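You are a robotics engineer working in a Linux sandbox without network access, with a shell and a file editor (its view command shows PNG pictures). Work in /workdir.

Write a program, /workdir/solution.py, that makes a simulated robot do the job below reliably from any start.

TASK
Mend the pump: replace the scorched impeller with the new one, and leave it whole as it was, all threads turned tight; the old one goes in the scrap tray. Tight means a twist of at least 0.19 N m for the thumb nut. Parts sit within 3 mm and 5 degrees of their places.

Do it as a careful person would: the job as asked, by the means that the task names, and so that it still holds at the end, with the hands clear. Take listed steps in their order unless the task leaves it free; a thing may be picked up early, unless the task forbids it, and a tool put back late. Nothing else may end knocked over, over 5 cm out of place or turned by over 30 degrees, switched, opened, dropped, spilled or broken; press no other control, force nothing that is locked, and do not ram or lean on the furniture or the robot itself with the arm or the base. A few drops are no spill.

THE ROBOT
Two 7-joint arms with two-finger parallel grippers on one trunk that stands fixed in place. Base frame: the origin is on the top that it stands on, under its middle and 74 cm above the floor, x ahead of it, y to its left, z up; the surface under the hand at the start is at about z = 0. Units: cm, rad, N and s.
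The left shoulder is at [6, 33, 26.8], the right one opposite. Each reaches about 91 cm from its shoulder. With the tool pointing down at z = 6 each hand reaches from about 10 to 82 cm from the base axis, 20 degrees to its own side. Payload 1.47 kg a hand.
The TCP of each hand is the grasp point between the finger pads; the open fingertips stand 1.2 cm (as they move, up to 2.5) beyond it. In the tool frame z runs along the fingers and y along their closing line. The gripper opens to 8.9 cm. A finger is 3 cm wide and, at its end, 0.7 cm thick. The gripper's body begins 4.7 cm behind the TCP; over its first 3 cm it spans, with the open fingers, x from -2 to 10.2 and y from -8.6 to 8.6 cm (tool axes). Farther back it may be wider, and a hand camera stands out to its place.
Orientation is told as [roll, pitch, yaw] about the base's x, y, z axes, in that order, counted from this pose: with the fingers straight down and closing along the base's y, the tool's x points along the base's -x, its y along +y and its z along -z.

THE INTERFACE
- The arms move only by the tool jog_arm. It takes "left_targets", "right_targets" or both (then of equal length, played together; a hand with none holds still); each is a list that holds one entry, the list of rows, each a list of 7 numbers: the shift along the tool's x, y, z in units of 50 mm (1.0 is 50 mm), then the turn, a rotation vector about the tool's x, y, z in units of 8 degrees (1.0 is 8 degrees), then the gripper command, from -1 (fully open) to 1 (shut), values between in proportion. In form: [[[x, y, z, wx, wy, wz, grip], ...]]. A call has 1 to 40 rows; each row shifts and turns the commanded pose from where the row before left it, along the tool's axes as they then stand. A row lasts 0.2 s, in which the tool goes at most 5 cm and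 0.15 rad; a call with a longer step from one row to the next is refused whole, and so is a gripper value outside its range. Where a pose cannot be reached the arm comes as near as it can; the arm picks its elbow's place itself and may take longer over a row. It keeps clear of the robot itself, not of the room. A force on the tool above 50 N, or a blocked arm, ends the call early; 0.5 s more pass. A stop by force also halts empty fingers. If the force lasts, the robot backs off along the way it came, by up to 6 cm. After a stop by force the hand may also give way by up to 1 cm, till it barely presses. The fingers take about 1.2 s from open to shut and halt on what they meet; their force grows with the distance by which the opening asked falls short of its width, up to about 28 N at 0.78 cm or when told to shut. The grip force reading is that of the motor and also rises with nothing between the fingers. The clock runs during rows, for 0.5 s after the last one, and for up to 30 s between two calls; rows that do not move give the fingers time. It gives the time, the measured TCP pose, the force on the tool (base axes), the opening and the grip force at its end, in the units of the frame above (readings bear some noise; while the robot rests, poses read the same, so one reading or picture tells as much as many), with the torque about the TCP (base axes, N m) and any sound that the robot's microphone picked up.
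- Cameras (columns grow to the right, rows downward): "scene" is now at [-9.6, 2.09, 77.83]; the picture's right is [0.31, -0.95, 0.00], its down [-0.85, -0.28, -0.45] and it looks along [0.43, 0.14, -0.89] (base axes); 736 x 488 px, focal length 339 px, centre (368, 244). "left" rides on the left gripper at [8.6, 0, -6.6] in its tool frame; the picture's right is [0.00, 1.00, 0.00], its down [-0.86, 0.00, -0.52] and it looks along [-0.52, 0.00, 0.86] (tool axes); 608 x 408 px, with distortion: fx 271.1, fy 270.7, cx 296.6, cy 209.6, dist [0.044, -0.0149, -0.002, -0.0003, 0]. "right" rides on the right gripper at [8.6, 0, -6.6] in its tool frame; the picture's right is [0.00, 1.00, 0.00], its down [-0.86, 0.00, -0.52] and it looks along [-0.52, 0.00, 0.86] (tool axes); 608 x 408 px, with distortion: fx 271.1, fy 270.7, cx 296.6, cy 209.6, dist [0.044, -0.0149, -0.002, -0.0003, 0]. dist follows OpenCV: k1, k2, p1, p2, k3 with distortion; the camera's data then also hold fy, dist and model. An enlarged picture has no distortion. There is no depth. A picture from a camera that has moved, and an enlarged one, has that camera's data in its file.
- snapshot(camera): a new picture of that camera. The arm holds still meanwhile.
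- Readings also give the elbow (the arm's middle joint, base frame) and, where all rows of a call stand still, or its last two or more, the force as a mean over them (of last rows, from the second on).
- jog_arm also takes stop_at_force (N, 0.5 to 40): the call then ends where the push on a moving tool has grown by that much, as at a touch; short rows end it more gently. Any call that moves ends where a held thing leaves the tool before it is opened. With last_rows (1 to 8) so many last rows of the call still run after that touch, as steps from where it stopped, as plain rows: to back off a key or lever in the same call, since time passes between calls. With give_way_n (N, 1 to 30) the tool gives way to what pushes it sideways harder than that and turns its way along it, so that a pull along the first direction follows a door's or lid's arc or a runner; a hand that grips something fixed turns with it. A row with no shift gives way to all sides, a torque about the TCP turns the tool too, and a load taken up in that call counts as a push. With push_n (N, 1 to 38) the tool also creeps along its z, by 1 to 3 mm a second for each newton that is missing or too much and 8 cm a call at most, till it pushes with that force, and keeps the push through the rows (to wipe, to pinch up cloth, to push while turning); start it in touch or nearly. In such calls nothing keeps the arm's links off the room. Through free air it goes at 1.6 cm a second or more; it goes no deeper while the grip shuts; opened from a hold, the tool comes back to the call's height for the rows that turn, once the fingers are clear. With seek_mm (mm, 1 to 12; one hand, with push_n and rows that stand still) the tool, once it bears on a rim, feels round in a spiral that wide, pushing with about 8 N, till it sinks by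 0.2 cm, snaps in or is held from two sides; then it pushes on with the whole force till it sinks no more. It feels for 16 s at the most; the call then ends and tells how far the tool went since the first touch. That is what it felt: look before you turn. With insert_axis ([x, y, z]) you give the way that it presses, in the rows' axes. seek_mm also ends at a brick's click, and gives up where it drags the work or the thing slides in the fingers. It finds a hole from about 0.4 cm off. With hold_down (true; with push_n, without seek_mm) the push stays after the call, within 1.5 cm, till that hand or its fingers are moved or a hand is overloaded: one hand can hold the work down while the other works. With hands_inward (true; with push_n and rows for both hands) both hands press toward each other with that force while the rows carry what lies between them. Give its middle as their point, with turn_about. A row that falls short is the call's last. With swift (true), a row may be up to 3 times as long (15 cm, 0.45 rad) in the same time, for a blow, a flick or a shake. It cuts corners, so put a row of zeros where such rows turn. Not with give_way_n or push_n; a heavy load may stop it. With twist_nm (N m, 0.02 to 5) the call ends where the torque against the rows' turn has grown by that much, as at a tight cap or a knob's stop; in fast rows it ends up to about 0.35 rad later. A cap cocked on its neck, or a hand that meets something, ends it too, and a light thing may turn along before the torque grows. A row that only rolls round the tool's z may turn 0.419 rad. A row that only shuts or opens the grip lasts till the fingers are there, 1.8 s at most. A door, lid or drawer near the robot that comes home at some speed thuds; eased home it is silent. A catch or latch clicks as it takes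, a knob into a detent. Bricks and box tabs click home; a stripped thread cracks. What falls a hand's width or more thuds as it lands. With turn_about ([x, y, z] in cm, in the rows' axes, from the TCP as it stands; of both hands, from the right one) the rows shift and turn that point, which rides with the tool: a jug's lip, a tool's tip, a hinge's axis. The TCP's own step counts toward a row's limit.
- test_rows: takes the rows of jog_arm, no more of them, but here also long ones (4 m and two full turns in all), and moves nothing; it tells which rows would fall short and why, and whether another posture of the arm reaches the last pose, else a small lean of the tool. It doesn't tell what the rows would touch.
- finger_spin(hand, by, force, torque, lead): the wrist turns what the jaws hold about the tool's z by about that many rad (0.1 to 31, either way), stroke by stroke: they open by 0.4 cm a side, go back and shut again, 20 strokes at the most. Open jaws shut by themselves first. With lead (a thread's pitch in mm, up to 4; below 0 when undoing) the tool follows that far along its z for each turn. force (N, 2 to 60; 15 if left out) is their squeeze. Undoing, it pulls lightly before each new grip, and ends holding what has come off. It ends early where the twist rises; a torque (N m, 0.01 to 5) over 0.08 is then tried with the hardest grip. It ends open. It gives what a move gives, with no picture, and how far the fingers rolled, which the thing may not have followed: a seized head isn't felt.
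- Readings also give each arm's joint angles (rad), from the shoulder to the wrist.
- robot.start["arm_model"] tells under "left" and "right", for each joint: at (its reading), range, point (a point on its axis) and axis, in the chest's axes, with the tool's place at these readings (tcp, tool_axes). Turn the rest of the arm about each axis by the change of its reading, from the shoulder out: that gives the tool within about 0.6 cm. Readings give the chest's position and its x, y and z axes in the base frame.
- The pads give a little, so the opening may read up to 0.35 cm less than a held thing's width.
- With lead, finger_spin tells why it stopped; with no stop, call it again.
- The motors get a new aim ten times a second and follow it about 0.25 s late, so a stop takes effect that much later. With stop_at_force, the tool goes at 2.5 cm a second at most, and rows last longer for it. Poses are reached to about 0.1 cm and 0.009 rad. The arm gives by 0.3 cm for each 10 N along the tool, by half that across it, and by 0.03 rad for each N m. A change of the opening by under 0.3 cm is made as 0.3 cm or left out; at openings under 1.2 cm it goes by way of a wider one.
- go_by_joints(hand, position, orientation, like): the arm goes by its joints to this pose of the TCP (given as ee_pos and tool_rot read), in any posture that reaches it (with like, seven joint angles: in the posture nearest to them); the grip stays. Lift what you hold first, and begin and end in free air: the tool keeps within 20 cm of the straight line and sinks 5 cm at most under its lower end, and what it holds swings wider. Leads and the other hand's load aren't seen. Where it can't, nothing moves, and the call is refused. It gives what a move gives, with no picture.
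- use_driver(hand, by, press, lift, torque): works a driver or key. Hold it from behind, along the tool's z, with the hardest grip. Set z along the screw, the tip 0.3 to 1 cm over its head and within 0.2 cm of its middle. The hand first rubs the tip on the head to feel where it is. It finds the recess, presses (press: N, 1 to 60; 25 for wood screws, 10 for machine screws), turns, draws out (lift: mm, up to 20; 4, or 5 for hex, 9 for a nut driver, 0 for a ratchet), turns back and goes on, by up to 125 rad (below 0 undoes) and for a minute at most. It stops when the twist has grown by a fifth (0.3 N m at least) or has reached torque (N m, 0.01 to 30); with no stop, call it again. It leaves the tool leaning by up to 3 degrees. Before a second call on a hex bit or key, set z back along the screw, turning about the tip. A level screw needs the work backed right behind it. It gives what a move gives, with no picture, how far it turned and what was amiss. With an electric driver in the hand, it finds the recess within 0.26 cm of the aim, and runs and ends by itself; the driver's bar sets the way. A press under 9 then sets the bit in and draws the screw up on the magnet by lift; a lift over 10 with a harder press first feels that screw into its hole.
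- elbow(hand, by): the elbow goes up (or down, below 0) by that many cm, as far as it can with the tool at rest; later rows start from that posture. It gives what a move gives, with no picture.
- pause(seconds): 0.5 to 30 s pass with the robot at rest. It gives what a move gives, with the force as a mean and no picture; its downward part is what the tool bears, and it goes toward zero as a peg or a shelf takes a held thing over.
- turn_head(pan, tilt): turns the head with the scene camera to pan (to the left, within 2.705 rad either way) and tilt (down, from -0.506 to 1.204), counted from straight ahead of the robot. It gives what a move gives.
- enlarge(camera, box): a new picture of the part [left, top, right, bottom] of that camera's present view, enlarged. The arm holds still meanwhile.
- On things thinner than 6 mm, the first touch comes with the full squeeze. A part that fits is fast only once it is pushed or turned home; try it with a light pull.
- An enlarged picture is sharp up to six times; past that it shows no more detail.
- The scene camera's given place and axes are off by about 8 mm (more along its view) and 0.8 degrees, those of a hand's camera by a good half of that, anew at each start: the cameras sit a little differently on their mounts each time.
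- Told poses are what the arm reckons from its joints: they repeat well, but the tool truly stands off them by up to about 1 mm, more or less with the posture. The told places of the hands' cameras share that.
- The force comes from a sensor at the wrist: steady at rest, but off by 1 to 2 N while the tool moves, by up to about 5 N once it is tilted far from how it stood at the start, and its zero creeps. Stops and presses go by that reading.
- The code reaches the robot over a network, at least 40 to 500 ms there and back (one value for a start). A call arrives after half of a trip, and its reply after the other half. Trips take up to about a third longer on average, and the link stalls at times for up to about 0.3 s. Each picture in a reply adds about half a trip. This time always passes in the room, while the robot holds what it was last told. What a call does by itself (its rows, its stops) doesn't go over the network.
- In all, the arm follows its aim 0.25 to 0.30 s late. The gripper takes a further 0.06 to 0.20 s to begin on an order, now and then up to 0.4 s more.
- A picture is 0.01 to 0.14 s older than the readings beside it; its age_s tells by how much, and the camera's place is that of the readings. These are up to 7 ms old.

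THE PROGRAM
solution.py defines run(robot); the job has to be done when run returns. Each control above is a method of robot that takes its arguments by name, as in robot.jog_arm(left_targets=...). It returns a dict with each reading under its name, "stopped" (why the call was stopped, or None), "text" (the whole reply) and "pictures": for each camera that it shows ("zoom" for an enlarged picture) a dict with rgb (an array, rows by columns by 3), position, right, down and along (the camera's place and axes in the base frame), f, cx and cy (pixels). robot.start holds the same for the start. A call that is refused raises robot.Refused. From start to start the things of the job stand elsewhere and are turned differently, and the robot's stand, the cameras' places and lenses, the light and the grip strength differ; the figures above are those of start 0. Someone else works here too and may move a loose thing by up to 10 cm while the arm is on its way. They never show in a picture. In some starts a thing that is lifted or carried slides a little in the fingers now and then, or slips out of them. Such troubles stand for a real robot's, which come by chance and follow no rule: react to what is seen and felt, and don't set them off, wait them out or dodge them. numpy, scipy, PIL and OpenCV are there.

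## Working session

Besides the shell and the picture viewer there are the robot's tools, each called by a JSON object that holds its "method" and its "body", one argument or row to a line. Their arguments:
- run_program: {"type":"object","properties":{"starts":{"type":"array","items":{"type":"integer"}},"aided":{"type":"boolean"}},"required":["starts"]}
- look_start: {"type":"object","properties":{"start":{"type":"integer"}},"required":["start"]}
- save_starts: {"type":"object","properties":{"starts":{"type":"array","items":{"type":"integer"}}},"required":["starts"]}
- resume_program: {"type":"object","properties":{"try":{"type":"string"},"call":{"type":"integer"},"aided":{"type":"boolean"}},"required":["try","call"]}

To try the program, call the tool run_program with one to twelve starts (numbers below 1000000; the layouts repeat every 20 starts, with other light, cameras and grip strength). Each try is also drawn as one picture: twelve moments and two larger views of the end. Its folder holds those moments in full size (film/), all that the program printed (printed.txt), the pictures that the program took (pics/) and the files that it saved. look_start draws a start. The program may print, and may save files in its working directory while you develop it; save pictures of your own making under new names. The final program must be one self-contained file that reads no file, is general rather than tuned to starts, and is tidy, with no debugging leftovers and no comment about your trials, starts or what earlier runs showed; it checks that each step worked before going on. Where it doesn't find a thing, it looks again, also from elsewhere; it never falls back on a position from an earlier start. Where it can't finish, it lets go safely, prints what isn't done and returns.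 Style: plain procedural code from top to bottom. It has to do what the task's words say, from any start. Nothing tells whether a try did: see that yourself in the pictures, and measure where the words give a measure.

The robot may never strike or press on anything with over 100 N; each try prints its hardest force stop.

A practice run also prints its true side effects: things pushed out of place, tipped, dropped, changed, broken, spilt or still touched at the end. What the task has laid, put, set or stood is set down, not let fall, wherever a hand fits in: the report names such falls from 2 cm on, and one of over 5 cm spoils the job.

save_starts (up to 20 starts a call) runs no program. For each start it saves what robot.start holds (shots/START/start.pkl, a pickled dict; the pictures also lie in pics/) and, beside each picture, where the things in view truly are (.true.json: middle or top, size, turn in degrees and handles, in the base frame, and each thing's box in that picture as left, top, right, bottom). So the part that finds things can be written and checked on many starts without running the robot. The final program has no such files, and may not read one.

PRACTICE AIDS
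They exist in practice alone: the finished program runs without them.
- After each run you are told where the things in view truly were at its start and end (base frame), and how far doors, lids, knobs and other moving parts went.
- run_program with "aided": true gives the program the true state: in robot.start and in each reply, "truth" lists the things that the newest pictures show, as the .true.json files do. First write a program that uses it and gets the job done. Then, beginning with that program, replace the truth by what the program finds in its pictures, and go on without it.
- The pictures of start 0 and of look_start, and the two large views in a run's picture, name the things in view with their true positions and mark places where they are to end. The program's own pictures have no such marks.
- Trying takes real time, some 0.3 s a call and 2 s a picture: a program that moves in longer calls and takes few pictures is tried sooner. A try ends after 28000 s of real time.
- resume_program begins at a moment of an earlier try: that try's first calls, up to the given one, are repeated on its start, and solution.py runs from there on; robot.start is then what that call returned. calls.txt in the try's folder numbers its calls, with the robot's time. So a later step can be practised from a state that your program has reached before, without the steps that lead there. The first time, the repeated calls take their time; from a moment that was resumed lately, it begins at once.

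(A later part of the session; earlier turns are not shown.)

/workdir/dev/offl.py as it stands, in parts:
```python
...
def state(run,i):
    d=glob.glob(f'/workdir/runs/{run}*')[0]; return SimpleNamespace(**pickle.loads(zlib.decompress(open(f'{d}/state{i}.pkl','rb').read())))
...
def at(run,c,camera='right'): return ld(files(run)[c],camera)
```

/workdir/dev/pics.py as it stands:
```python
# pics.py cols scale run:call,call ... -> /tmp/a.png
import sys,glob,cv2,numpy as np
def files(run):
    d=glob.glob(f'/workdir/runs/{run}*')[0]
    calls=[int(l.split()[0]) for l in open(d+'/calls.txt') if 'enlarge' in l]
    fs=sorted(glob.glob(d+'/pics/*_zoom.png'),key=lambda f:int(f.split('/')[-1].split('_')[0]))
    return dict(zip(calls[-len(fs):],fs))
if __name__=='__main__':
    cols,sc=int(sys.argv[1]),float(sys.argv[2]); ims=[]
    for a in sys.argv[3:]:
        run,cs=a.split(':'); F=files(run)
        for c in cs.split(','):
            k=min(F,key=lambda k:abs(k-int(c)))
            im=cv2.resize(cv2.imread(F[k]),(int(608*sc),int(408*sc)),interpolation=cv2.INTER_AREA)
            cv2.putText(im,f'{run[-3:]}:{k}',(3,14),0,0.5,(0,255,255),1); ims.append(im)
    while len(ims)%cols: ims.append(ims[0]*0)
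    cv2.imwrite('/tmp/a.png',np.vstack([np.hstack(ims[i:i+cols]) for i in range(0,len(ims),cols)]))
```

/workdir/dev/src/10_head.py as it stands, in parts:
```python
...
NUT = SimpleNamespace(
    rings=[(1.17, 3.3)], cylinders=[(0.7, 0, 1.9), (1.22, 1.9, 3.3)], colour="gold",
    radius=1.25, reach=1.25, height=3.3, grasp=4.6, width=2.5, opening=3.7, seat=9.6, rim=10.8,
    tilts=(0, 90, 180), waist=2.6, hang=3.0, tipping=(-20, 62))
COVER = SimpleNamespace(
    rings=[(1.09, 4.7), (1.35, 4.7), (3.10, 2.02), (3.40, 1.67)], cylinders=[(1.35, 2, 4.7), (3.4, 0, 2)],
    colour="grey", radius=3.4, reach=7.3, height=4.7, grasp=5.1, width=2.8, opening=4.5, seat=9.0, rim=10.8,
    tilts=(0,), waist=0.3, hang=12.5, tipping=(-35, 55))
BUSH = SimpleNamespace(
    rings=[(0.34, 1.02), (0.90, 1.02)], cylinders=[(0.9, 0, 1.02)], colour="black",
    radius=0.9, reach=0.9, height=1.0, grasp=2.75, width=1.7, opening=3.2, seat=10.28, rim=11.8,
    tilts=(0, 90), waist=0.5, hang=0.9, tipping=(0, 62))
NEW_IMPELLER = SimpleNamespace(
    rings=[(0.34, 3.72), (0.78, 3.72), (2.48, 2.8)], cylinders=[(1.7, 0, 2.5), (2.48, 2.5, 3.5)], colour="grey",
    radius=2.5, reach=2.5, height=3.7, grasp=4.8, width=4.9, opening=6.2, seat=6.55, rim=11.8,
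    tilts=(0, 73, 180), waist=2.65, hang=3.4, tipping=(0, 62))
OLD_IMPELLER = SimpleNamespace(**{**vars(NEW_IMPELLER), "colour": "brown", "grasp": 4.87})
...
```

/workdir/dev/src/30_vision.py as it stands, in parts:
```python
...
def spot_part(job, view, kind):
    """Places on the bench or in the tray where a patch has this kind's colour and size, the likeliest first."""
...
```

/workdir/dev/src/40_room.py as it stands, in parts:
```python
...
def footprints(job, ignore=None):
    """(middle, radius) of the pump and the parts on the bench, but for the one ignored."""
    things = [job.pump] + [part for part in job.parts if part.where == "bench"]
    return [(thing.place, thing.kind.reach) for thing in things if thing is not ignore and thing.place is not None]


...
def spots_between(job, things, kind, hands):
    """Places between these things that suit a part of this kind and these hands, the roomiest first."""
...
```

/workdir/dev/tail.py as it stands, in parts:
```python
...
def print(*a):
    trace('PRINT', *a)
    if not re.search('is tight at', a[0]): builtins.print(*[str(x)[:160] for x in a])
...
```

{"method": "run_program", "body": {
  "starts": [600,601,602,603,604,605,606,607,608,609,610,611]
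}}

```text
start 600: the program ran to its end; ended at 1161 s after 721 calls; force stops 0; side effects: none; picture: runs/044_start600/film.png
truly, at the start (base frame, cm): new impeller middle [24.5, 10.9, 1.8], turned -118.0 degrees; pump cover middle [19.6, 2.6, 11.4], turned -90.0 degrees; thumb nut middle [23.7, 3.0, 11.3], turned -90.0 degrees; thumb nut middle [16.3, 7.7, 11.3], turned -90.0 degrees; thumb nut middle [15.5, -1.3, 11.3], turned -90.0 degrees; scrap top [25.6, 27.4, 0.4], turned -99.0 degrees; pump leaflet middle [51.0, 6.3, 13.3], turned -81.0 degrees; copper elbow middle [36.5, 50.0, 1.4], turned 130.0 degrees; masking tape middle [56.0, 42.0, 1.3], turned -65.0 degrees; scrap tray middle [25.6, 27.4, 1.3], turned -99.0 degrees
truly, at the end (base frame, cm): new impeller middle [18.5, 3.0, 8.4], turned -115.0 degrees; pump cover middle [19.6, 2.6, 11.4], turned -90.0 degrees; thumb nut middle [23.7, 3.0, 11.3], turned 67.0 degrees; thumb nut middle [16.3, 7.7, 11.3], turned -135.0 degrees; thumb nut middle [15.5, -1.3, 11.3], turned 49.0 degrees; scorched impeller middle [25.5, 27.2, 2.2], turned -93.0 degrees; scrap top [25.6, 27.4, 0.4], turned -99.0 degrees; tool box lid middle [55.4, -46.0, 16.7], turned to -0.0 degrees (shut 0.0, open 105.0); tool box middle [55.5, -46.0, 6.2], turned -88.0 degrees; chiller plate middle [25.5, -51.4, 1.5], turned 0.0 degrees
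truly, parts that move: tool box lid turns from 0 (shut) to 105 (open) degrees: -0 at the start, -0 to -0 on the way, -0 at the end
The old impeller has slipped out of the hand.
The old impeller has slipped out of the hand.
The third thumb nut has slipped out of the hand.
The pump is mended and the old impeller lies in the scrap tray.

start 601: the program ran to its end; ended at 998 s after 543 calls; force stops 0; side effects: none; picture: runs/044_start601/film.png
truly, at the start (base frame, cm): new impeller middle [15.2, 11.1, 1.8], turned 125.0 degrees; thrust bush middle [23.5, 8.0, 10.8], turned -90.0 degrees; pump cover middle [24.6, 7.5, 11.4], turned -90.0 degrees; thumb nut middle [28.7, 8.0, 11.3], turned -90.0 degrees; thumb nut middle [21.3, 12.7, 11.3], turned -90.0 degrees; thumb nut middle [20.5, 3.7, 11.3], turned -90.0 degrees; scorched impeller middle [23.5, 8.0, 8.4], turned -90.0 degrees; scrap top [32.5, 25.7, 0.4], turned 125.0 degrees; copper elbow middle [41.5, 55.0, 1.4], turned 130.0 degrees; masking tape middle [61.0, 47.0, 1.3], turned -65.0 degrees; scrap tray middle [32.5, 25.7, 1.3], turned 125.0 degrees; pump leaflet middle [62.5, 5.7, 13.3], turned -89.0 degrees; outlet fitting middle [5.5, 59.0, 1.4], turned -3.0 degrees
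truly, at the end (base frame, cm): pump cover middle [24.6, 7.6, 11.4], turned -90.0 degrees; thumb nut middle [28.7, 8.0, 11.3], turned 137.0 degrees; thumb nut middle [21.3, 12.7, 11.3], turned -103.0 degrees; thumb nut middle [20.5, 3.7, 11.3], turned -137.0 degrees; scorched impeller middle [33.0, 25.7, 2.2], turned -137.0 degrees; scrap top [32.5, 25.7, 0.4], turned 125.0 degrees; tool box lid middle [60.4, -41.0, 16.7], turned to -0.0 degrees (shut 0.0, open 105.0); tool box middle [60.5, -41.0, 6.2], turned -88.0 degrees; chiller plate middle [30.5, -46.4, 1.5], turned 0.0 degrees; chiller plate middle [30.5, -54.6, 1.5], turned 0.0 degrees
truly, parts that move: tool box lid turns from 0 (shut) to 105 (open) degrees: -0 at the start, -0 to -0 on the way, -0 at the end
The pump is mended and the old impeller lies in the scrap tray.

start 602: the program ran to its end; ended at 962 s after 571 calls; force stops 0; side effects: none; picture: runs/044_start602/film.png
truly, at the start (base frame, cm): new impeller middle [18.8, -7.3, 1.8], turned -146.0 degrees; thrust bush middle [28.5, 8.0, 10.8], turned -90.0 degrees; pump cover middle [29.6, 7.5, 11.4], turned -90.0 degrees; thumb nut middle [33.7, 8.0, 11.3], turned -90.0 degrees; thumb nut middle [26.3, 12.7, 11.3], turned -90.0 degrees; thumb nut middle [25.5, 3.7, 11.3], turned -90.0 degrees; scrap top [29.0, 26.5, 0.4], turned -86.0 degrees; pump leaflet middle [63.7, 11.9, 13.3], turned -94.0 degrees; scrap tray middle [29.0, 26.5, 1.3], turned -86.0 degrees
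truly, at the end (base frame, cm): new impeller middle [28.5, 8.0, 8.4], turned -148.0 degrees; thrust bush middle [28.5, 8.0, 10.8], turned -92.0 degrees; pump cover middle [29.6, 7.5, 11.4], turned -90.0 degrees; thumb nut middle [33.7, 8.0, 11.3], turned -125.0 degrees; thumb nut middle [26.3, 12.7, 11.3], turned -103.0 degrees; thumb nut middle [25.5, 3.7, 11.3], turned -129.0 degrees; scorched impeller middle [28.3, 27.7, 2.2], turned 158.0 degrees; scrap top [28.8, 28.0, 0.4], turned -83.0 degrees; tool box lid middle [65.4, -41.0, 16.7], turned to -0.0 degrees (shut 0.0, open 105.0); chiller plate middle [35.5, -46.4, 1.5], turned 0.0 degrees; tool box middle [65.5, -41.0, 6.2], turned -88.0 degrees; chiller plate middle [35.5, -54.6, 1.5], turned 0.0 degrees
truly, parts that move: tool box lid turns from 0 (shut) to 105 (open) degrees: -0 at the start, -0 to -0 on the way, -0 at the end
The old impeller has slipped out of the hand.
The pump is mended and the old impeller lies in the scrap tray.

start 603: the program ran to its end; ended at 1278 s after 703 calls; force stops 0; side effects: none; picture: runs/044_start603/film.png
truly, at the start (base frame, cm): new impeller middle [12.8, -3.8, 1.8], turned -109.0 degrees; thrust bush middle [28.5, 8.0, 10.8], turned -90.0 degrees; pump cover middle [29.6, 7.5, 11.4], turned -90.0 degrees; thumb nut middle [33.7, 8.0, 11.3], turned -90.0 degrees; thumb nut middle [26.3, 12.7, 11.3], turned -90.0 degrees; thumb nut middle [25.5, 3.7, 11.3], turned -90.0 degrees; scrap top [20.8, 33.6, 0.4], turned -105.0 degrees; scrap tray middle [20.8, 33.6, 1.3], turned -105.0 degrees; pump leaflet middle [54.4, 4.0, 13.3], turned -95.0 degrees; copper elbow middle [46.5, 55.0, 1.4], turned 130.0 degrees
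truly, at the end (base frame, cm): pump cover middle [29.6, 7.6, 11.4], turned -90.0 degrees; thumb nut middle [33.7, 8.0, 11.3], turned -131.0 degrees; thumb nut middle [26.3, 12.7, 11.3], turned -134.0 degrees; thumb nut middle [25.5, 3.7, 11.3], turned -135.0 degrees; scorched impeller middle [21.3, 33.8, 2.2], turned 76.0 degrees; scrap top [20.8, 33.6, 0.4], turned -105.0 degrees; tool box lid middle [65.4, -41.0, 16.7], turned to -0.0 degrees (shut 0.0, open 105.0); chiller plate middle [35.5, -46.4, 1.5], turned 0.0 degrees; tool box middle [65.5, -41.0, 6.2], turned -88.0 degrees; chiller plate middle [35.5, -54.6, 1.5], turned 0.0 degrees
truly, parts that move: tool box lid turns from 0 (shut) to 105 (open) degrees: -0 at the start, -0 to -0 on the way, -0 at the end
The third thumb nut has slipped out of the hand.
The new impeller has slipped out of the hand.
The pump is mended and the old impeller lies in the scrap tray.

start 604: the program ran to its end; ended at 1234 s after 663 calls; force stops 0; side effects: none; picture: runs/044_start604/film.png
truly, at the start (base frame, cm): new impeller middle [23.8, 3.8, 1.8], turned 110.0 degrees; thrust bush middle [23.5, 23.0, 10.8], turned -90.0 degrees; pump cover middle [24.6, 22.5, 11.4], turned -90.0 degrees; thumb nut middle [28.7, 23.0, 11.3], turned -90.0 degrees; thumb nut middle [21.3, 27.7, 11.3], turned -90.0 degrees; thumb nut middle [20.5, 18.7, 11.3], turned -90.0 degrees; scrap top [22.1, 46.8, 0.4], turned -115.0 degrees; pump leaflet middle [48.8, 25.9, 13.3], turned -84.0 degrees; scrap tray middle [22.1, 46.8, 1.3], turned -115.0 degrees
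truly, at the end (base frame, cm): new impeller middle [23.5, 22.9, 8.4], turned 118.0 degrees; pump cover middle [24.6, 22.6, 11.4], turned -90.0 degrees; thumb nut middle [28.7, 23.0, 11.3], turned 134.0 degrees; thumb nut middle [21.3, 27.7, 11.3], turned -87.0 degrees; thumb nut middle [20.5, 18.7, 11.3], turned 175.0 degrees; scorched impeller middle [22.3, 47.0, 2.2], turned -71.0 degrees; scrap top [22.1, 46.8, 0.4], turned -115.0 degrees; tool box lid middle [60.4, -26.0, 16.7], turned to -0.0 degrees (shut 0.0, open 105.0); chiller plate middle [30.5, -31.4, 1.5], turned 0.0 degrees; chiller plate middle [30.5, -39.6, 1.5], turned 0.0 degrees; tool box middle [60.5, -26.0, 6.2], turned -88.0 degrees; plate rest middle [30.5, -43.7, 0.6], turned -90.0 degrees
truly, parts that move: tool box lid turns from 0 (shut) to 105 (open) degrees: -0 at the start, -0 to -0 on the way, -0 at the end
The pump is mended and the old impeller lies in the scrap tray.

start 605: the program ran to its end; ended at 1200 s after 734 calls; force stops 0; side effects: none; picture: runs/044_start605/film.png
truly, at the start (base frame, cm): new impeller middle [35.5, -6.3, 1.8], turned -60.0 degrees; pump cover middle [24.6, 22.5, 11.4], turned -90.0 degrees; thumb nut middle [28.7, 23.0, 11.3], turned -90.0 degrees; thumb nut middle [21.3, 27.7, 11.3], turned -90.0 degrees; thumb nut middle [20.5, 18.7, 11.3], turned -90.0 degrees; pump leaflet middle [55.1, 19.9, 13.3], turned -104.0 degrees; tool box lid middle [60.4, -26.0, 16.7], turned to -0.0 degrees (shut 0.0, open 105.0); copper elbow middle [41.5, 70.0, 1.4], turned 130.0 degrees; masking tape middle [61.0, 62.0, 1.3], turned -65.0 degrees
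truly, at the end (base frame, cm): pump cover middle [24.7, 22.6, 11.4], turned -90.0 degrees; thumb nut middle [28.7, 23.0, 11.3], turned 94.0 degrees; thumb nut middle [21.3, 27.7, 11.3], turned -79.0 degrees; thumb nut middle [20.5, 18.7, 11.3], turned -135.0 degrees; scorched impeller middle [21.6, 48.9, 2.2], turned -40.0 degrees; scrap top [21.6, 48.6, 0.4], turned -108.0 degrees; tool box lid middle [60.4, -26.0, 16.7], turned to -0.0 degrees (shut 0.0, open 105.0); chiller plate middle [30.5, -31.4, 1.5], turned 0.0 degrees; chiller plate middle [30.5, -39.6, 1.5], turned 0.0 degrees; tool box middle [60.5, -26.0, 6.2], turned -88.0 degrees; plate rest middle [30.5, -43.7, 0.6], turned -90.0 degrees
truly, parts that move: tool box lid turns from 0 (shut) to 105 (open) degrees: -0 at the start, -0 to -0 on the way, -0 at the end
The thrust bush has slipped out of the hand.
The pump is mended and the old impeller lies in the scrap tray.

start 606: the program ran to its end; ended at 955 s after 535 calls; force stops 0; side effects: none; picture: runs/044_start606/film.png
truly, at the start (base frame, cm): new impeller middle [16.3, -11.7, 1.8], turned -115.0 degrees; thrust bush middle [23.5, 3.0, 10.8], turned -90.0 degrees; pump cover middle [24.6, 2.5, 11.4], turned -90.0 degrees; thumb nut middle [28.7, 3.0, 11.3], turned -90.0 degrees; thumb nut middle [21.3, 7.7, 11.3], turned -90.0 degrees; thumb nut middle [20.5, -1.3, 11.3], turned -90.0 degrees; scrap top [19.0, 17.6, 0.4], turned -8.0 degrees; pump leaflet middle [55.3, 5.9, 13.3], turned -107.0 degrees; scrap tray middle [19.0, 17.6, 1.3], turned -8.0 degrees
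truly, at the end (base frame, cm): thrust bush middle [23.5, 3.0, 10.8], turned -149.0 degrees; pump cover middle [24.6, 2.5, 11.4], turned -90.0 degrees; thumb nut middle [28.7, 3.0, 11.3], turned -135.0 degrees; thumb nut middle [21.3, 7.7, 11.3], turned -165.0 degrees; thumb nut middle [20.5, -1.3, 11.3], turned 172.0 degrees; scorched impeller middle [19.1, 17.6, 2.2], turned -78.0 degrees; scrap top [19.0, 17.6, 0.4], turned -8.0 degrees; tool box lid middle [60.4, -46.0, 16.7], turned to -0.0 degrees (shut 0.0, open 105.0); tool box middle [60.5, -46.0, 6.2], turned -88.0 degrees; chiller plate middle [30.5, -51.4, 1.5], turned 0.0 degrees
truly, parts that move: tool box lid turns from 0 (shut) to 105 (open) degrees: -0 at the start, -0 to -0 on the way, -0 at the end
The pump is mended and the old impeller lies in the scrap tray.

start 607: the program ran to its end; ended at 1017 s after 585 calls; force stops 0; side effects: none; picture: runs/044_start607/film.png
truly, at the start (base frame, cm): new impeller middle [21.8, -9.5, 1.8], turned 154.0 degrees; pump cover middle [19.6, 2.6, 11.4], turned -90.0 degrees; thumb nut middle [23.7, 3.0, 11.3], turned -90.0 degrees; thumb nut middle [16.3, 7.7, 11.3], turned -90.0 degrees; thumb nut middle [15.5, -1.3, 11.3], turned -90.0 degrees; scrap top [31.3, 30.8, 0.4], turned -83.0 degrees; pump leaflet middle [54.1, 1.3, 13.3], turned -91.0 degrees; scrap tray middle [31.3, 30.8, 1.3], turned -83.0 degrees; copper elbow middle [36.5, 50.0, 1.4], turned 130.0 degrees; masking tape middle [56.0, 42.0, 1.3], turned -65.0 degrees
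truly, at the end (base frame, cm): new impeller middle [18.5, 3.0, 8.4], turned 175.0 degrees; pump cover middle [19.6, 2.5, 11.4], turned -90.0 degrees; thumb nut middle [23.7, 3.0, 11.3], turned -130.0 degrees; thumb nut middle [16.3, 7.7, 11.3], turned -116.0 degrees; thumb nut middle [15.5, -1.3, 11.3], turned -23.0 degrees; scorched impeller middle [30.7, 30.6, 2.2], turned -78.0 degrees; scrap top [31.3, 30.8, 0.4], turned -83.0 degrees; tool box lid middle [55.4, -46.0, 16.7], turned to -0.0 degrees (shut 0.0, open 105.0); tool box middle [55.5, -46.0, 6.2], turned -88.0 degrees; chiller plate middle [25.5, -51.4, 1.5], turned 0.0 degrees
truly, parts that move: tool box lid turns from 0 (shut) to 105 (open) degrees: -0 at the start, -0 to -0 on the way, -0 at the end
The pump is mended and the old impeller lies in the scrap tray.

start 608: the program ran to its end; ended at 919 s after 533 calls; force stops 1, the hardest at 50 N; side effects: none; picture: runs/044_start608/film.png
truly, at the start (base frame, cm): new impeller middle [22.1, -0.4, 1.8], turned 117.0 degrees; pump cover middle [24.6, 12.5, 11.4], turned -90.0 degrees; thumb nut middle [28.7, 13.0, 11.3], turned -90.0 degrees; thumb nut middle [21.3, 17.7, 11.3], turned -90.0 degrees; thumb nut middle [20.5, 8.7, 11.3], turned -90.0 degrees; scrap top [28.7, 29.5, 0.4], turned -159.0 degrees; scrap tray middle [28.7, 29.5, 1.3], turned -159.0 degrees; pump leaflet middle [52.9, 16.9, 13.3], turned -104.0 degrees; copper elbow middle [41.5, 60.0, 1.4], turned 130.0 degrees
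truly, at the end (base frame, cm): new impeller middle [23.5, 13.0, 8.4], turned 122.0 degrees; pump cover middle [24.5, 12.5, 11.4], turned -90.0 degrees; thumb nut middle [28.7, 13.0, 11.3], turned -130.0 degrees; thumb nut middle [21.3, 17.7, 11.3], turned -60.0 degrees; thumb nut middle [20.5, 8.7, 11.3], turned 77.0 degrees; scorched impeller middle [29.0, 29.3, 2.2], turned -150.0 degrees; scrap top [28.7, 29.5, 0.4], turned -159.0 degrees; tool box lid middle [60.4, -36.0, 16.7], turned to -0.0 degrees (shut 0.0, open 105.0); tool box middle [60.5, -36.0, 6.2], turned -88.0 degrees; chiller plate middle [30.5, -41.4, 1.5], turned 0.0 degrees; chiller plate middle [30.5, -49.6, 1.5], turned 0.0 degrees; plate rest middle [30.5, -53.7, 0.6], turned -90.0 degrees
truly, parts that move: tool box lid turns from 0 (shut) to 105 (open) degrees: -0 at the start, -0 to -0 on the way, -0 at the end
The pump is mended and the old impeller lies in the scrap tray.

start 609: the program ran to its end; ended at 1188 s after 645 calls; force stops 0; side effects: none; picture: runs/044_start609/film.png
truly, at the start (base frame, cm): new impeller middle [36.7, -4.7, 1.8], turned 89.0 degrees; pump cover middle [29.6, 7.6, 11.4], turned -90.0 degrees; thumb nut middle [33.7, 8.0, 11.3], turned -90.0 degrees; thumb nut middle [26.3, 12.7, 11.3], turned -90.0 degrees; thumb nut middle [25.5, 3.7, 11.3], turned -90.0 degrees; scrap top [33.2, 43.9, 0.4], turned -95.0 degrees; pump leaflet middle [54.1, 12.3, 13.3], turned -91.0 degrees; scrap tray middle [33.2, 43.9, 1.3], turned -95.0 degrees; copper elbow middle [46.5, 55.0, 1.4], turned 130.0 degrees
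truly, at the end (base frame, cm): new impeller middle [28.5, 8.0, 8.4], turned 107.0 degrees; pump cover middle [29.6, 7.6, 11.4], turned -90.0 degrees; thumb nut middle [33.7, 8.0, 11.3], turned 147.0 degrees; thumb nut middle [26.3, 12.7, 11.3], turned -139.0 degrees; thumb nut middle [25.5, 3.7, 11.3], turned -135.0 degrees; scorched impeller middle [33.3, 43.9, 2.2], turned 50.0 degrees; scrap top [33.2, 43.9, 0.4], turned -95.0 degrees; tool box lid middle [65.4, -41.0, 16.7], turned to -0.0 degrees (shut 0.0, open 105.0); chiller plate middle [35.5, -46.4, 1.5], turned 0.0 degrees; tool box middle [65.5, -41.0, 6.2], turned -88.0 degrees; chiller plate middle [35.5, -54.6, 1.5], turned 0.0 degrees
truly, parts that move: tool box lid turns from 0 (shut) to 105 (open) degrees: -0 at the start, -0 to -0 on the way, -0 at the end
The pump is mended and the old impeller lies in the scrap tray.

start 610: the program ran to its end; ended at 447 s after 296 calls; force stops 0; side effects: none; picture: runs/044_start610/film.png
truly, at the start (base frame, cm): new impeller middle [21.2, 1.6, 1.8], turned -164.0 degrees; pump cover middle [24.6, 12.5, 11.4], turned -90.0 degrees; thumb nut middle [28.7, 13.0, 11.3], turned -90.0 degrees; thumb nut middle [21.3, 17.7, 11.3], turned -90.0 degrees; thumb nut middle [20.5, 8.7, 11.3], turned -90.0 degrees; scrap top [25.1, 47.3, 0.4], turned -125.0 degrees; pump leaflet middle [49.1, 11.1, 13.3], turned -101.0 degrees; scrap tray middle [25.1, 47.3, 1.3], turned -125.0 degrees; copper elbow middle [41.5, 60.0, 1.4], turned 130.0 degrees
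truly, at the end (base frame, cm): new impeller middle [21.2, 1.6, 1.8], turned -164.0 degrees; thrust bush middle [36.3, 0.9, 0.5], turned 167.0 degrees; pump cover middle [24.8, -15.0, 2.4], turned -133.0 degrees; thumb nut middle [15.5, -4.0, 1.7], turned 138.0 degrees; thumb nut middle [35.3, -20.1, 1.7], turned 85.0 degrees; thumb nut middle [32.9, 27.3, 1.7], turned -20.0 degrees; scorched impeller middle [23.5, 13.0, 8.4], turned -90.0 degrees; scrap top [25.1, 47.3, 0.4], turned -125.0 degrees; tool box lid middle [60.4, -36.0, 16.7], turned to -0.0 degrees (shut 0.0, open 105.0); tool box middle [60.5, -36.0, 6.2], turned -88.0 degrees; chiller plate middle [30.5, -41.4, 1.5], turned 0.0 degrees; chiller plate middle [30.5, -49.6, 1.5], turned 0.0 degrees; plate rest middle [30.5, -53.7, 0.6], turned -90.0 degrees
truly, parts that move: tool box lid turns from 0 (shut) to 105 (open) degrees: -0 at the start, -0 to -0 on the way, -0 at the end
The thrust bush has slipped out of the hand.
Stopped: no hand can get at the thrust bush. Not done: take off the thrust bush; lay the old impeller in the scrap tray; fit the new impeller; fit the thrust bu

start 611: the program ran to its end; ended at 1256 s after 757 calls; force stops 0; side effects: none; picture: runs/044_start611/film.png
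truly, at the start (base frame, cm): new impeller middle [33.7, 2.8, 1.8], turned 134.0 degrees; pump cover middle [19.6, 7.6, 11.4], turned -90.0 degrees; thumb nut middle [23.7, 8.0, 11.3], turned -90.0 degrees; thumb nut middle [16.3, 12.7, 11.3], turned -90.0 degrees; thumb nut middle [15.5, 3.7, 11.3], turned -90.0 degrees; scrap top [29.7, 38.4, 0.4], turned -88.0 degrees; pump leaflet middle [51.9, 12.0, 13.3], turned -91.0 degrees; copper elbow middle [36.5, 55.0, 1.4], turned 130.0 degrees; scrap tray middle [29.7, 38.4, 1.3], turned -88.0 degrees; masking tape middle [56.0, 47.0, 1.3], turned -65.0 degrees
truly, at the end (base frame, cm): pump cover middle [19.6, 7.5, 11.4], turned -90.0 degrees; thumb nut middle [23.7, 8.0, 11.3], turned -131.0 degrees; thumb nut middle [16.3, 12.7, 11.3], turned 42.0 degrees; thumb nut middle [15.5, 3.7, 11.3], turned 145.0 degrees; scorched impeller middle [28.4, 36.7, 2.2], turned -116.0 degrees; scrap top [29.7, 38.4, 0.4], turned -88.0 degrees; tool box lid middle [55.4, -41.0, 16.7], turned to -0.0 degrees (shut 0.0, open 105.0); tool box middle [55.5, -41.0, 6.2], turned -88.0 degrees; chiller plate middle [25.5, -46.4, 1.5], turned 0.0 degrees
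truly, parts that move: tool box lid turns from 0 (shut) to 105 (open) degrees: -0 at the start, -0 to -0 on the way, -0 at the end
The first thumb nut has slipped out of the hand.
The second thumb nut has slipped out of the hand.
The third thumb nut has slipped out of the hand.
The pump is mended and the old impeller lies in the scrap tray.
```

```bash
cd /workdir/dev; ./T 044_start610 14; echo; ./L 044_start608 | grep -B6 -A6 STOP; python pics.py 3 0.8 044_start610:280,286,292; cat /tmp/m.py
```

```text
[279 431s] SLIP at [34.19 -9.22 31.06] width 0.0
[285 436s] sight thrust bush [35.33 -8.77 0. 0. ] 0.0 0.0
[290 438s] sight thrust bush [36.39 0.88 -0. 0. ] 0.97 0.88
[290 438s] FOUND thrust bush bench [36.39 0.88 -0. ] 0
[290 438s] ===== 5 take off the thrust bush tests 56
[294 440s] sight thrust bush [36.4 0.92 -0. -0. ] 0.99 0.83
[294 440s] PRINT Stopped: no hand can get at the thrust bush. Not done: take off the thrust bush; lay the old impeller in the

[332 512s] sight cover [ 31.17 -10.99 -0. -27.82] 0.85 0.6
[336 517s] approach right 101.17 0 0 4.04
[337 517s] sight cover [ 31.2 -10.96 -0. -27.96] 0.81 0.54
[340 523s] grip cover None 2.92
[345 529s] hold cover [-0.01 0.05 0.12] 2.31 0.62
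[347 534s] down cover (0, 0) [ 0.03 -0.02 1.48] [ 0.4 -0.9 -1.9]
[348 549s] STOP stopped in row 10 (right hand): the force on the tool passed its limit at 50 N (the readings are from after the stop); the c
[348 549s] seek 0.25 [ 0.02 -0.11 -0.36] [ 0.3 1.3 -2. ]
[353 554s] sight cover [23.36 12.96 9. 0.01] 0.76 0.47
[353 554s] ===== 10 run the first nut down tests 69
[357 556s] sight first nut [15.51 -5.99 -0. -0. ] 0.79 1.0
[357 556s] sight first nut down [15.07 -5.53 -0. 0. ] 0.33 0.81
[360 560s] approach right 130.61 0 0 5.47
exec(open('/workdir/dev/offl.py').read())
ims=[]
for a in sys.argv[1:]:
    r,i=a.split(':')
    job = state(r,i)
    im = np.zeros(job.room.shape+(3,),np.uint8)
    im[job.room>0]=(200,180,120); im[(job.room<=0)]=(120,120,120); im[job.headroom<=0]=(40,40,40)
    def c(p): return (int((p[1]+35)/CELL), int((p[0]+10)/CELL))
    for p in job.parts:
        if p.place is not None: cv2.circle(im,c(p.place),int(p.kind.radius/CELL),(255,0,0),1)
    if job.tray.place is not None: cv2.circle(im,c(job.tray.place),22,(255,255,0),1)
    for h in HANDS: cv2.circle(im,c(job.shoulder[h]),5,(0,255,0),-1)
    ims.append(np.ascontiguousarray(im[::-1,::-1])); cv2.putText(ims[-1],a[4:],(3,280),0,0.5,(255,255,255),1)
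sheet(ims,3,sc=0.75)
```

View /tmp/a.png

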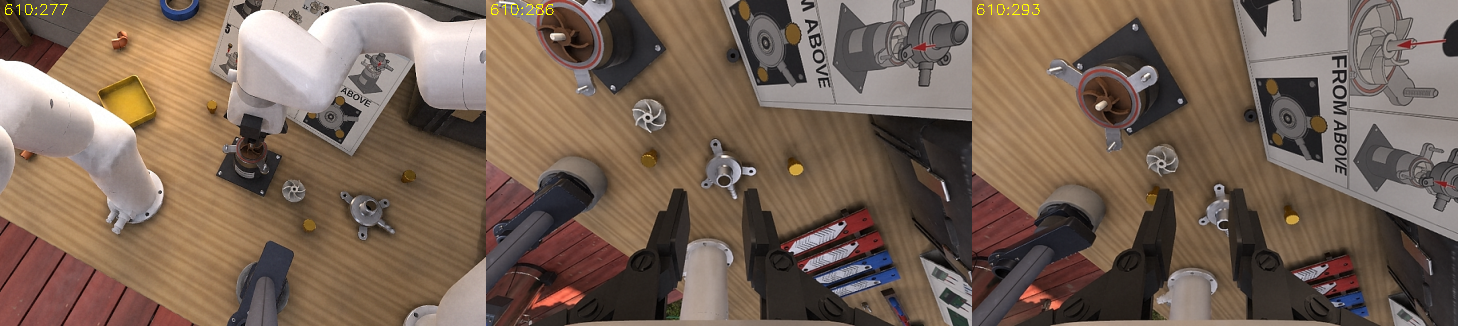

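```bash
cd /workdir/dev; cat > /tmp/t.py <<'E'
exec(open('/workdir/dev/offl.py').read())
def load(run,i):
    job=state(run,i)
    for part in job.parts:
        part.kind = next(k for k in (NUT, COVER, BUSH, NEW_IMPELLER, OLD_IMPELLER) if k.colour == part.kind.colour and k.seat == part.kind.seat)
    return job
job=load('044_start610','slip279')
v=at('044_start610',277,'scene')
part=job.bush
things = footprints(job, part)
print([ (np.round(p[:2],1),k.radius) for k in (NUT,BUSH,NEW_IMPELLER) for p in spot_part(job,v,k)])
things += [(place, kind.radius) for kind in (NUT, BUSH, NEW_IMPELLER) for place in spot_part(job, v, kind)]
print(np.array(spots_between(job,things,BUSH,['right'])[:8])[:,:2].tolist())
print(np.array(spots_between(job,footprints(job, part),BUSH,['right'])[:8])[:,:2].tolist())
E
python /tmp/t.py; python /tmp/m.py 044_start610:slip279 044_start610:5r 044_start608:9; sed -n '270,280p' ../runs/044_start610/calls.txt | tr '\n' ';'
```

```text
[(array([33.2, 26.8]), 1.25), (array([ 35.8, -20.2]), 1.25), (array([16.2, -4. ]), 1.25), (array([25.2, 52.5]), 1.25), (array([25.2, 39. ]), 1.25), (array([31.5, 48.2]), 1.25), (array([26.2, -9.5]), 0.9), (array([35.8,  8.8]), 0.9), (array([59.2, 55.5]), 0.9), (array([ 28.2, -17.2]), 0.9), (array([ 20.5, -14.8]), 0.9), (array([ 27.5, -13. ]), 0.9), (array([-6.2,  2.8]), 0.9), (array([ 58.5, -18.8]), 0.9), (array([ 51.2, -18.8]), 0.9), (array([41.5, -9.8]), 0.9), (array([ 23.2, -19.8]), 0.9), (array([ 9.5, -2.5]), 0.9), (array([9.5, 1.5]), 0.9), (array([ 1.2, 30.2]), 0.9), (array([28.2,  8.8]), 0.9), (array([22.5, -0.2]), 0.9), (array([21.8,  1.5]), 2.5), (array([37.2, -6.2]), 2.5), (array([  9.2, -28.5]), 2.5), (array([ 8. , -0.2]), 2.5), (array([20. , 16.2]), 2.5), (array([49.2, 69.8]), 2.5), (array([ 17., -35.]), 2.5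), (array([36. , 69.8]), 2.5), (array([-0.8, 60.2]), 2.5), (array([24.8, 17.5]), 2.5), (array([33. , 20.5]), 2.5), (array([ 24.8, -11.2]), 2.5), (array([34.2, 11. ]), 2.5), (array([43.2, 69.8]), 2.5), (array([43.5, 69.8]), 2.5), (array([43.8, 69.8]), 2.5), (array([44. , 69.8]), 2.5), (array([ 22., -14.]), 2.5)]
[[31.25, -26.25], [35.25, -27.5], [7.75, 10.25], [32.0, -30.25], [39.0, -29.0], [35.75, -31.75], [32.25, -34.25], [39.25, -33.75]]
[[31.25, -26.25], [35.25, -27.5], [7.75, 10.25], [32.0, -30.25], [39.0, -29.0], [35.75, -31.75], [32.25, -34.25], [12.25, 2.75]]
270 418.9 s jog_arm;271 419.9 s jog_arm;272 420.0 s enlarge;273 420.9 s jog_arm;274 423.9 s jog_arm;275 425.3 s jog_arm;276 427.3 s jog_arm;277 427.4 s enlarge;278 428.2 s test_rows;279 431.4 s jog_arm;280 432.8 s jog_arm;
```

View /tmp/a.png

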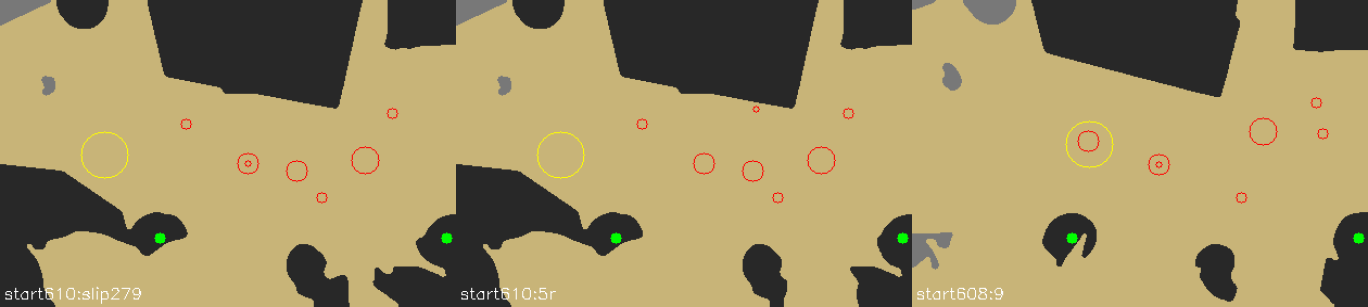

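```bash
cd /workdir/runs; grep -h -c "\] down " 044*/log.txt 039*/log.txt | paste -sd+ | bc; grep -B2 -H "\] seek" 038*/log.txt 039*/log.txt 040*/log.txt 043*/log.txt 044*/log.txt | grep -v "^--" | sed -E 's/log.txt.//; s/ +/ /g; s/thumb //' | cut -c1-110 | head -70
```

```text
038_start401/[377 579s] hold new impeller [-0.08 0.1 0.04] 0.0 0.88
038_start401/[380 585s] down new impeller (0, 0) [-0.05 0.01 4.94] [-0.5 -0.1 -1. ]
038_start401/[381 596s] seek 0.5 [-0.07 -0.08 0. ] [-0.5 0.9 0.2]
038_start407/[441 746s] hold thrust bush [-0.11 -0.05 0.15] 0.0 0.95
038_start407/[444 752s] down thrust bush (0, 0) [0.03 0.02 1.14] [0.3 0.4 0.5]
038_start407/[445 760s] seek 0.5 [ 0.07 -0.06 -0.18] [0.1 1. 1.4]
038_start411/[644 1084s] hold thrust bush [-0.1 -0.06 0.09] 0.0 0.83
038_start411/[647 1090s] down thrust bush (0, 0) [0. 0.09 1.21] [-0.6 0.2 -0.2]
038_start411/[648 1108s] seek 0.25 [ 0.11 -0.13 -0.2 ] [-0.1 -3.7 10.9]
039_start201/[397 640s] hold first nut [ 0.02 -0.04 0.08] 0.0 0.92
039_start201/[400 646s] down first nut (0, 0) [ 0.03 -0.01 0.41] [ 0. -0.2 0.3]
039_start201/[401 652s] seek 0.5 [ 0.03 -0.11 -0.05] [ 0.5 -0.2 0.6]
039_start201/[485 852s] hold third nut [-0.04 -0.12 0.03] -0.0 0.73
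039_start201/[488 858s] down third nut (0, 0) [ 0.12 -0.02 0.4 ] [ 1.1 -0.2 0.2]
039_start201/[489 876s] seek 0.25 [-0.01 -0.2 -0.05] [-0.2 0.9 3.8]
039_start304/[467 874s] hold new impeller [-0.02 -0.04 -0.01] -0.0 0.83
039_start304/[470 884s] down new impeller (0, 0) [-0.07 0.03 3.12] [-0.9 -1.3 -0.1]
039_start304/[471 889s] seek 0.5 [-0.08 -0. 0.03] [-0.4 -1.2 1. ]
039_start304/[510 947s] hold cover [-0.05 0.06 -0.05] 0.79 0.55
039_start304/[513 953s] down cover (0, 0) [-0.12 0.08 1.92] [-0.3 -0.3 -1.4]
039_start304/[514 965s] seek 0.5 [-0.54 0.19 0.3 ] [-0.3 -0.5 -0.9]
039_start304/[516 967s] hold cover [-0.11 -0.03 -0.04] 0.67 0.43
039_start304/[519 973s] down cover (0.25, 0) [-0.26 0.12 1.57] [-0.4 -1.1 -1.3]
039_start304/[520 982s] seek 0.5 [0.12 0.05 0.28] [-0.3 -0.7 -0.6]
039_start304/[576 1072s] hold first nut [0.02 0.04 0.04] 0.0 0.81
039_start304/[578 1078s] down first nut (0, 0) [-0.06 0.02 0.37] [ 0.1 -1. 0.6]
039_start304/[579 1084s] seek 0.5 [-0.11 -0. -0.11] [ 0.3 -0.6 1.1]
039_start304/[743 1435s] hold third nut [0.02 0.09 0.13] 0.0 0.79
039_start304/[746 1442s] down third nut (0, 0) [-0.08 -0.03 0.29] [-0.4 -0.5 0.1]
039_start304/[747 1448s] seek 0.5 [-0.11 -0.09 -0.16] [-0.4 0.6 0.8]
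039_start500/[364 608s] hold thrust bush [-0.11 0.1 0.01] 0.0 0.7
039_start500/[367 614s] down thrust bush (0, 0) [0.02 0.08 1.31] [-0.2 -0.4 0.2]
039_start500/[368 617s] seek 0.5 [-0.02 -0.05 -0.12] [ 0. -0.5 0.7]
039_start500/[479 831s] hold second nut [-0.01 -0. 0.06] -0.0 0.85
039_start500/[482 837s] down second nut (0, 0) [0.02 0.02 0.31] [ 0.5 -0.3 -0.6]
039_start500/[483 843s] seek 0.5 [ 0.02 0.01 -0.1 ] [-0.1 -0.6 0.4]
039_start501/[385 637s] hold second nut [-0.03 0.1 0.1 ] 0.0 0.88
039_start501/[387 642s] down second nut (0, 0) [ 0.02 -0.04 0.32] [-0.2 -0.6 -0.9]
039_start501/[388 649s] seek 0.5 [-0.05 -0.04 -0.09] [-0.3 -0.6 -0.2]
039_start503/[433 812s] hold third nut [-0.04 -0.03 -0.06] 0.0 0.79
039_start503/[436 819s] down third nut (0, 0) [ 0.04 -0.03 0.52] [2.1 0.7 1.1]
039_start503/[437 830s] seek 0.5 [ 0.01 -0.07 0.08] [2.4 0.2 1.9]
039_start505/[341 624s] hold new impeller [-0.01 0.06 0.04] -0.0 0.83
039_start505/[344 631s] down new impeller (0, 0) [-0.01 -0.02 4.92] [-0.2 -0.4 -1. ]
039_start505/[345 645s] seek 0.5 [-0.09 -0.05 -0.03] [ 0.1 -0.8 0.4]
039_start509/[319 596s] hold new impeller [-0. 0. -0.] -0.0 0.84
039_start509/[322 603s] down new impeller (0, 0) [-0.01 -0.02 5.05] [ 0.1 -0.4 -0.9]
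039_start509/[323 626s] seek 0.25 [-0.06 -0.06 0.28] [ 1.6 2. -2. ]
039_start509/[325 630s] hold new impeller [-0.06 0.03 0.09] 0.0 0.82
039_start509/[328 636s] down new impeller (0.25, 0) [-0.27 0.01 5.16] [ 0.1 -0.2 0. ]
039_start509/[329 643s] seek 0.5 [-0.07 -0.05 -0.02] [-0.9 -1.1 0.6]
039_start509/[347 670s] hold thrust bush [-0.08 0.02 0.08] -0.0 0.84
039_start509/[349 676s] down thrust bush (0, 0) [0. 0.01 1.29] [ 0.2 -0.5 -0.1]
039_start509/[350 679s] seek 0.5 [-0.01 -0.07 -0.04] [ 0.3 -0.5 0.4]
039_start509/[386 731s] hold cover [-0.03 0.03 -0.01] 2.41 0.63
039_start509/[388 737s] down cover (0, 0) [-0.04 0.01 1.84] [-0.2 -0.3 -2.5]
039_start509/[389 746s] seek 0.5 [-0.13 0.05 1.06] [-0.6 0.9 -2.1]
039_start509/[391 748s] hold cover [ 0.01 -0.01 -0.05] 0.22 0.4
039_start509/[394 754s] down cover (0.25, 0) [-0.23 -0.12 1.7 ] [-0.1 -0.2 -2.3]
039_start509/[395 762s] seek 0.5 [-0.05 0.12 0.74] [-0.9 -0.3 -2.2]
039_start509/[397 764s] hold cover [-0.01 0.07 0.15] -0.4 0.37
039_start509/[399 769s] down cover (-0.25, 0) [0.27 0.15 1.54] [ 0.4 0.2 -2.9]
039_start509/[400 775s] seek 0.5 [-0.18 0.21 0.85] [-0.5 0.7 -3.6]
039_start509/[402 777s] hold cover [-0.06 0.06 0.12] -0.08 0.37
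039_start509/[405 783s] down cover (0, 0.25) [-0.08 0.14 1.83] [ 0.1 -0.2 -3.1]
039_start509/[406 790s] seek 0.5 [ 0.04 -0.04 -0.25] [ 0. 0.1 -2.1]
039_start509/[539 1058s] hold second nut [-0.02 -0.05 0.11] -0.0 0.81
039_start509/[542 1064s] down second nut (0, 0) [0.04 0.04 0.46] [0.2 0.1 0.2]
039_start509/[543 1067s] seek 0.5 [-0.1 -0.12 -0.16] [-1.1 0.4 0.3]
039_start509/[587 1168s] hold third nut [-0.02 -0.06 0.12] 0.0 0.81bash: bc: command not found
```

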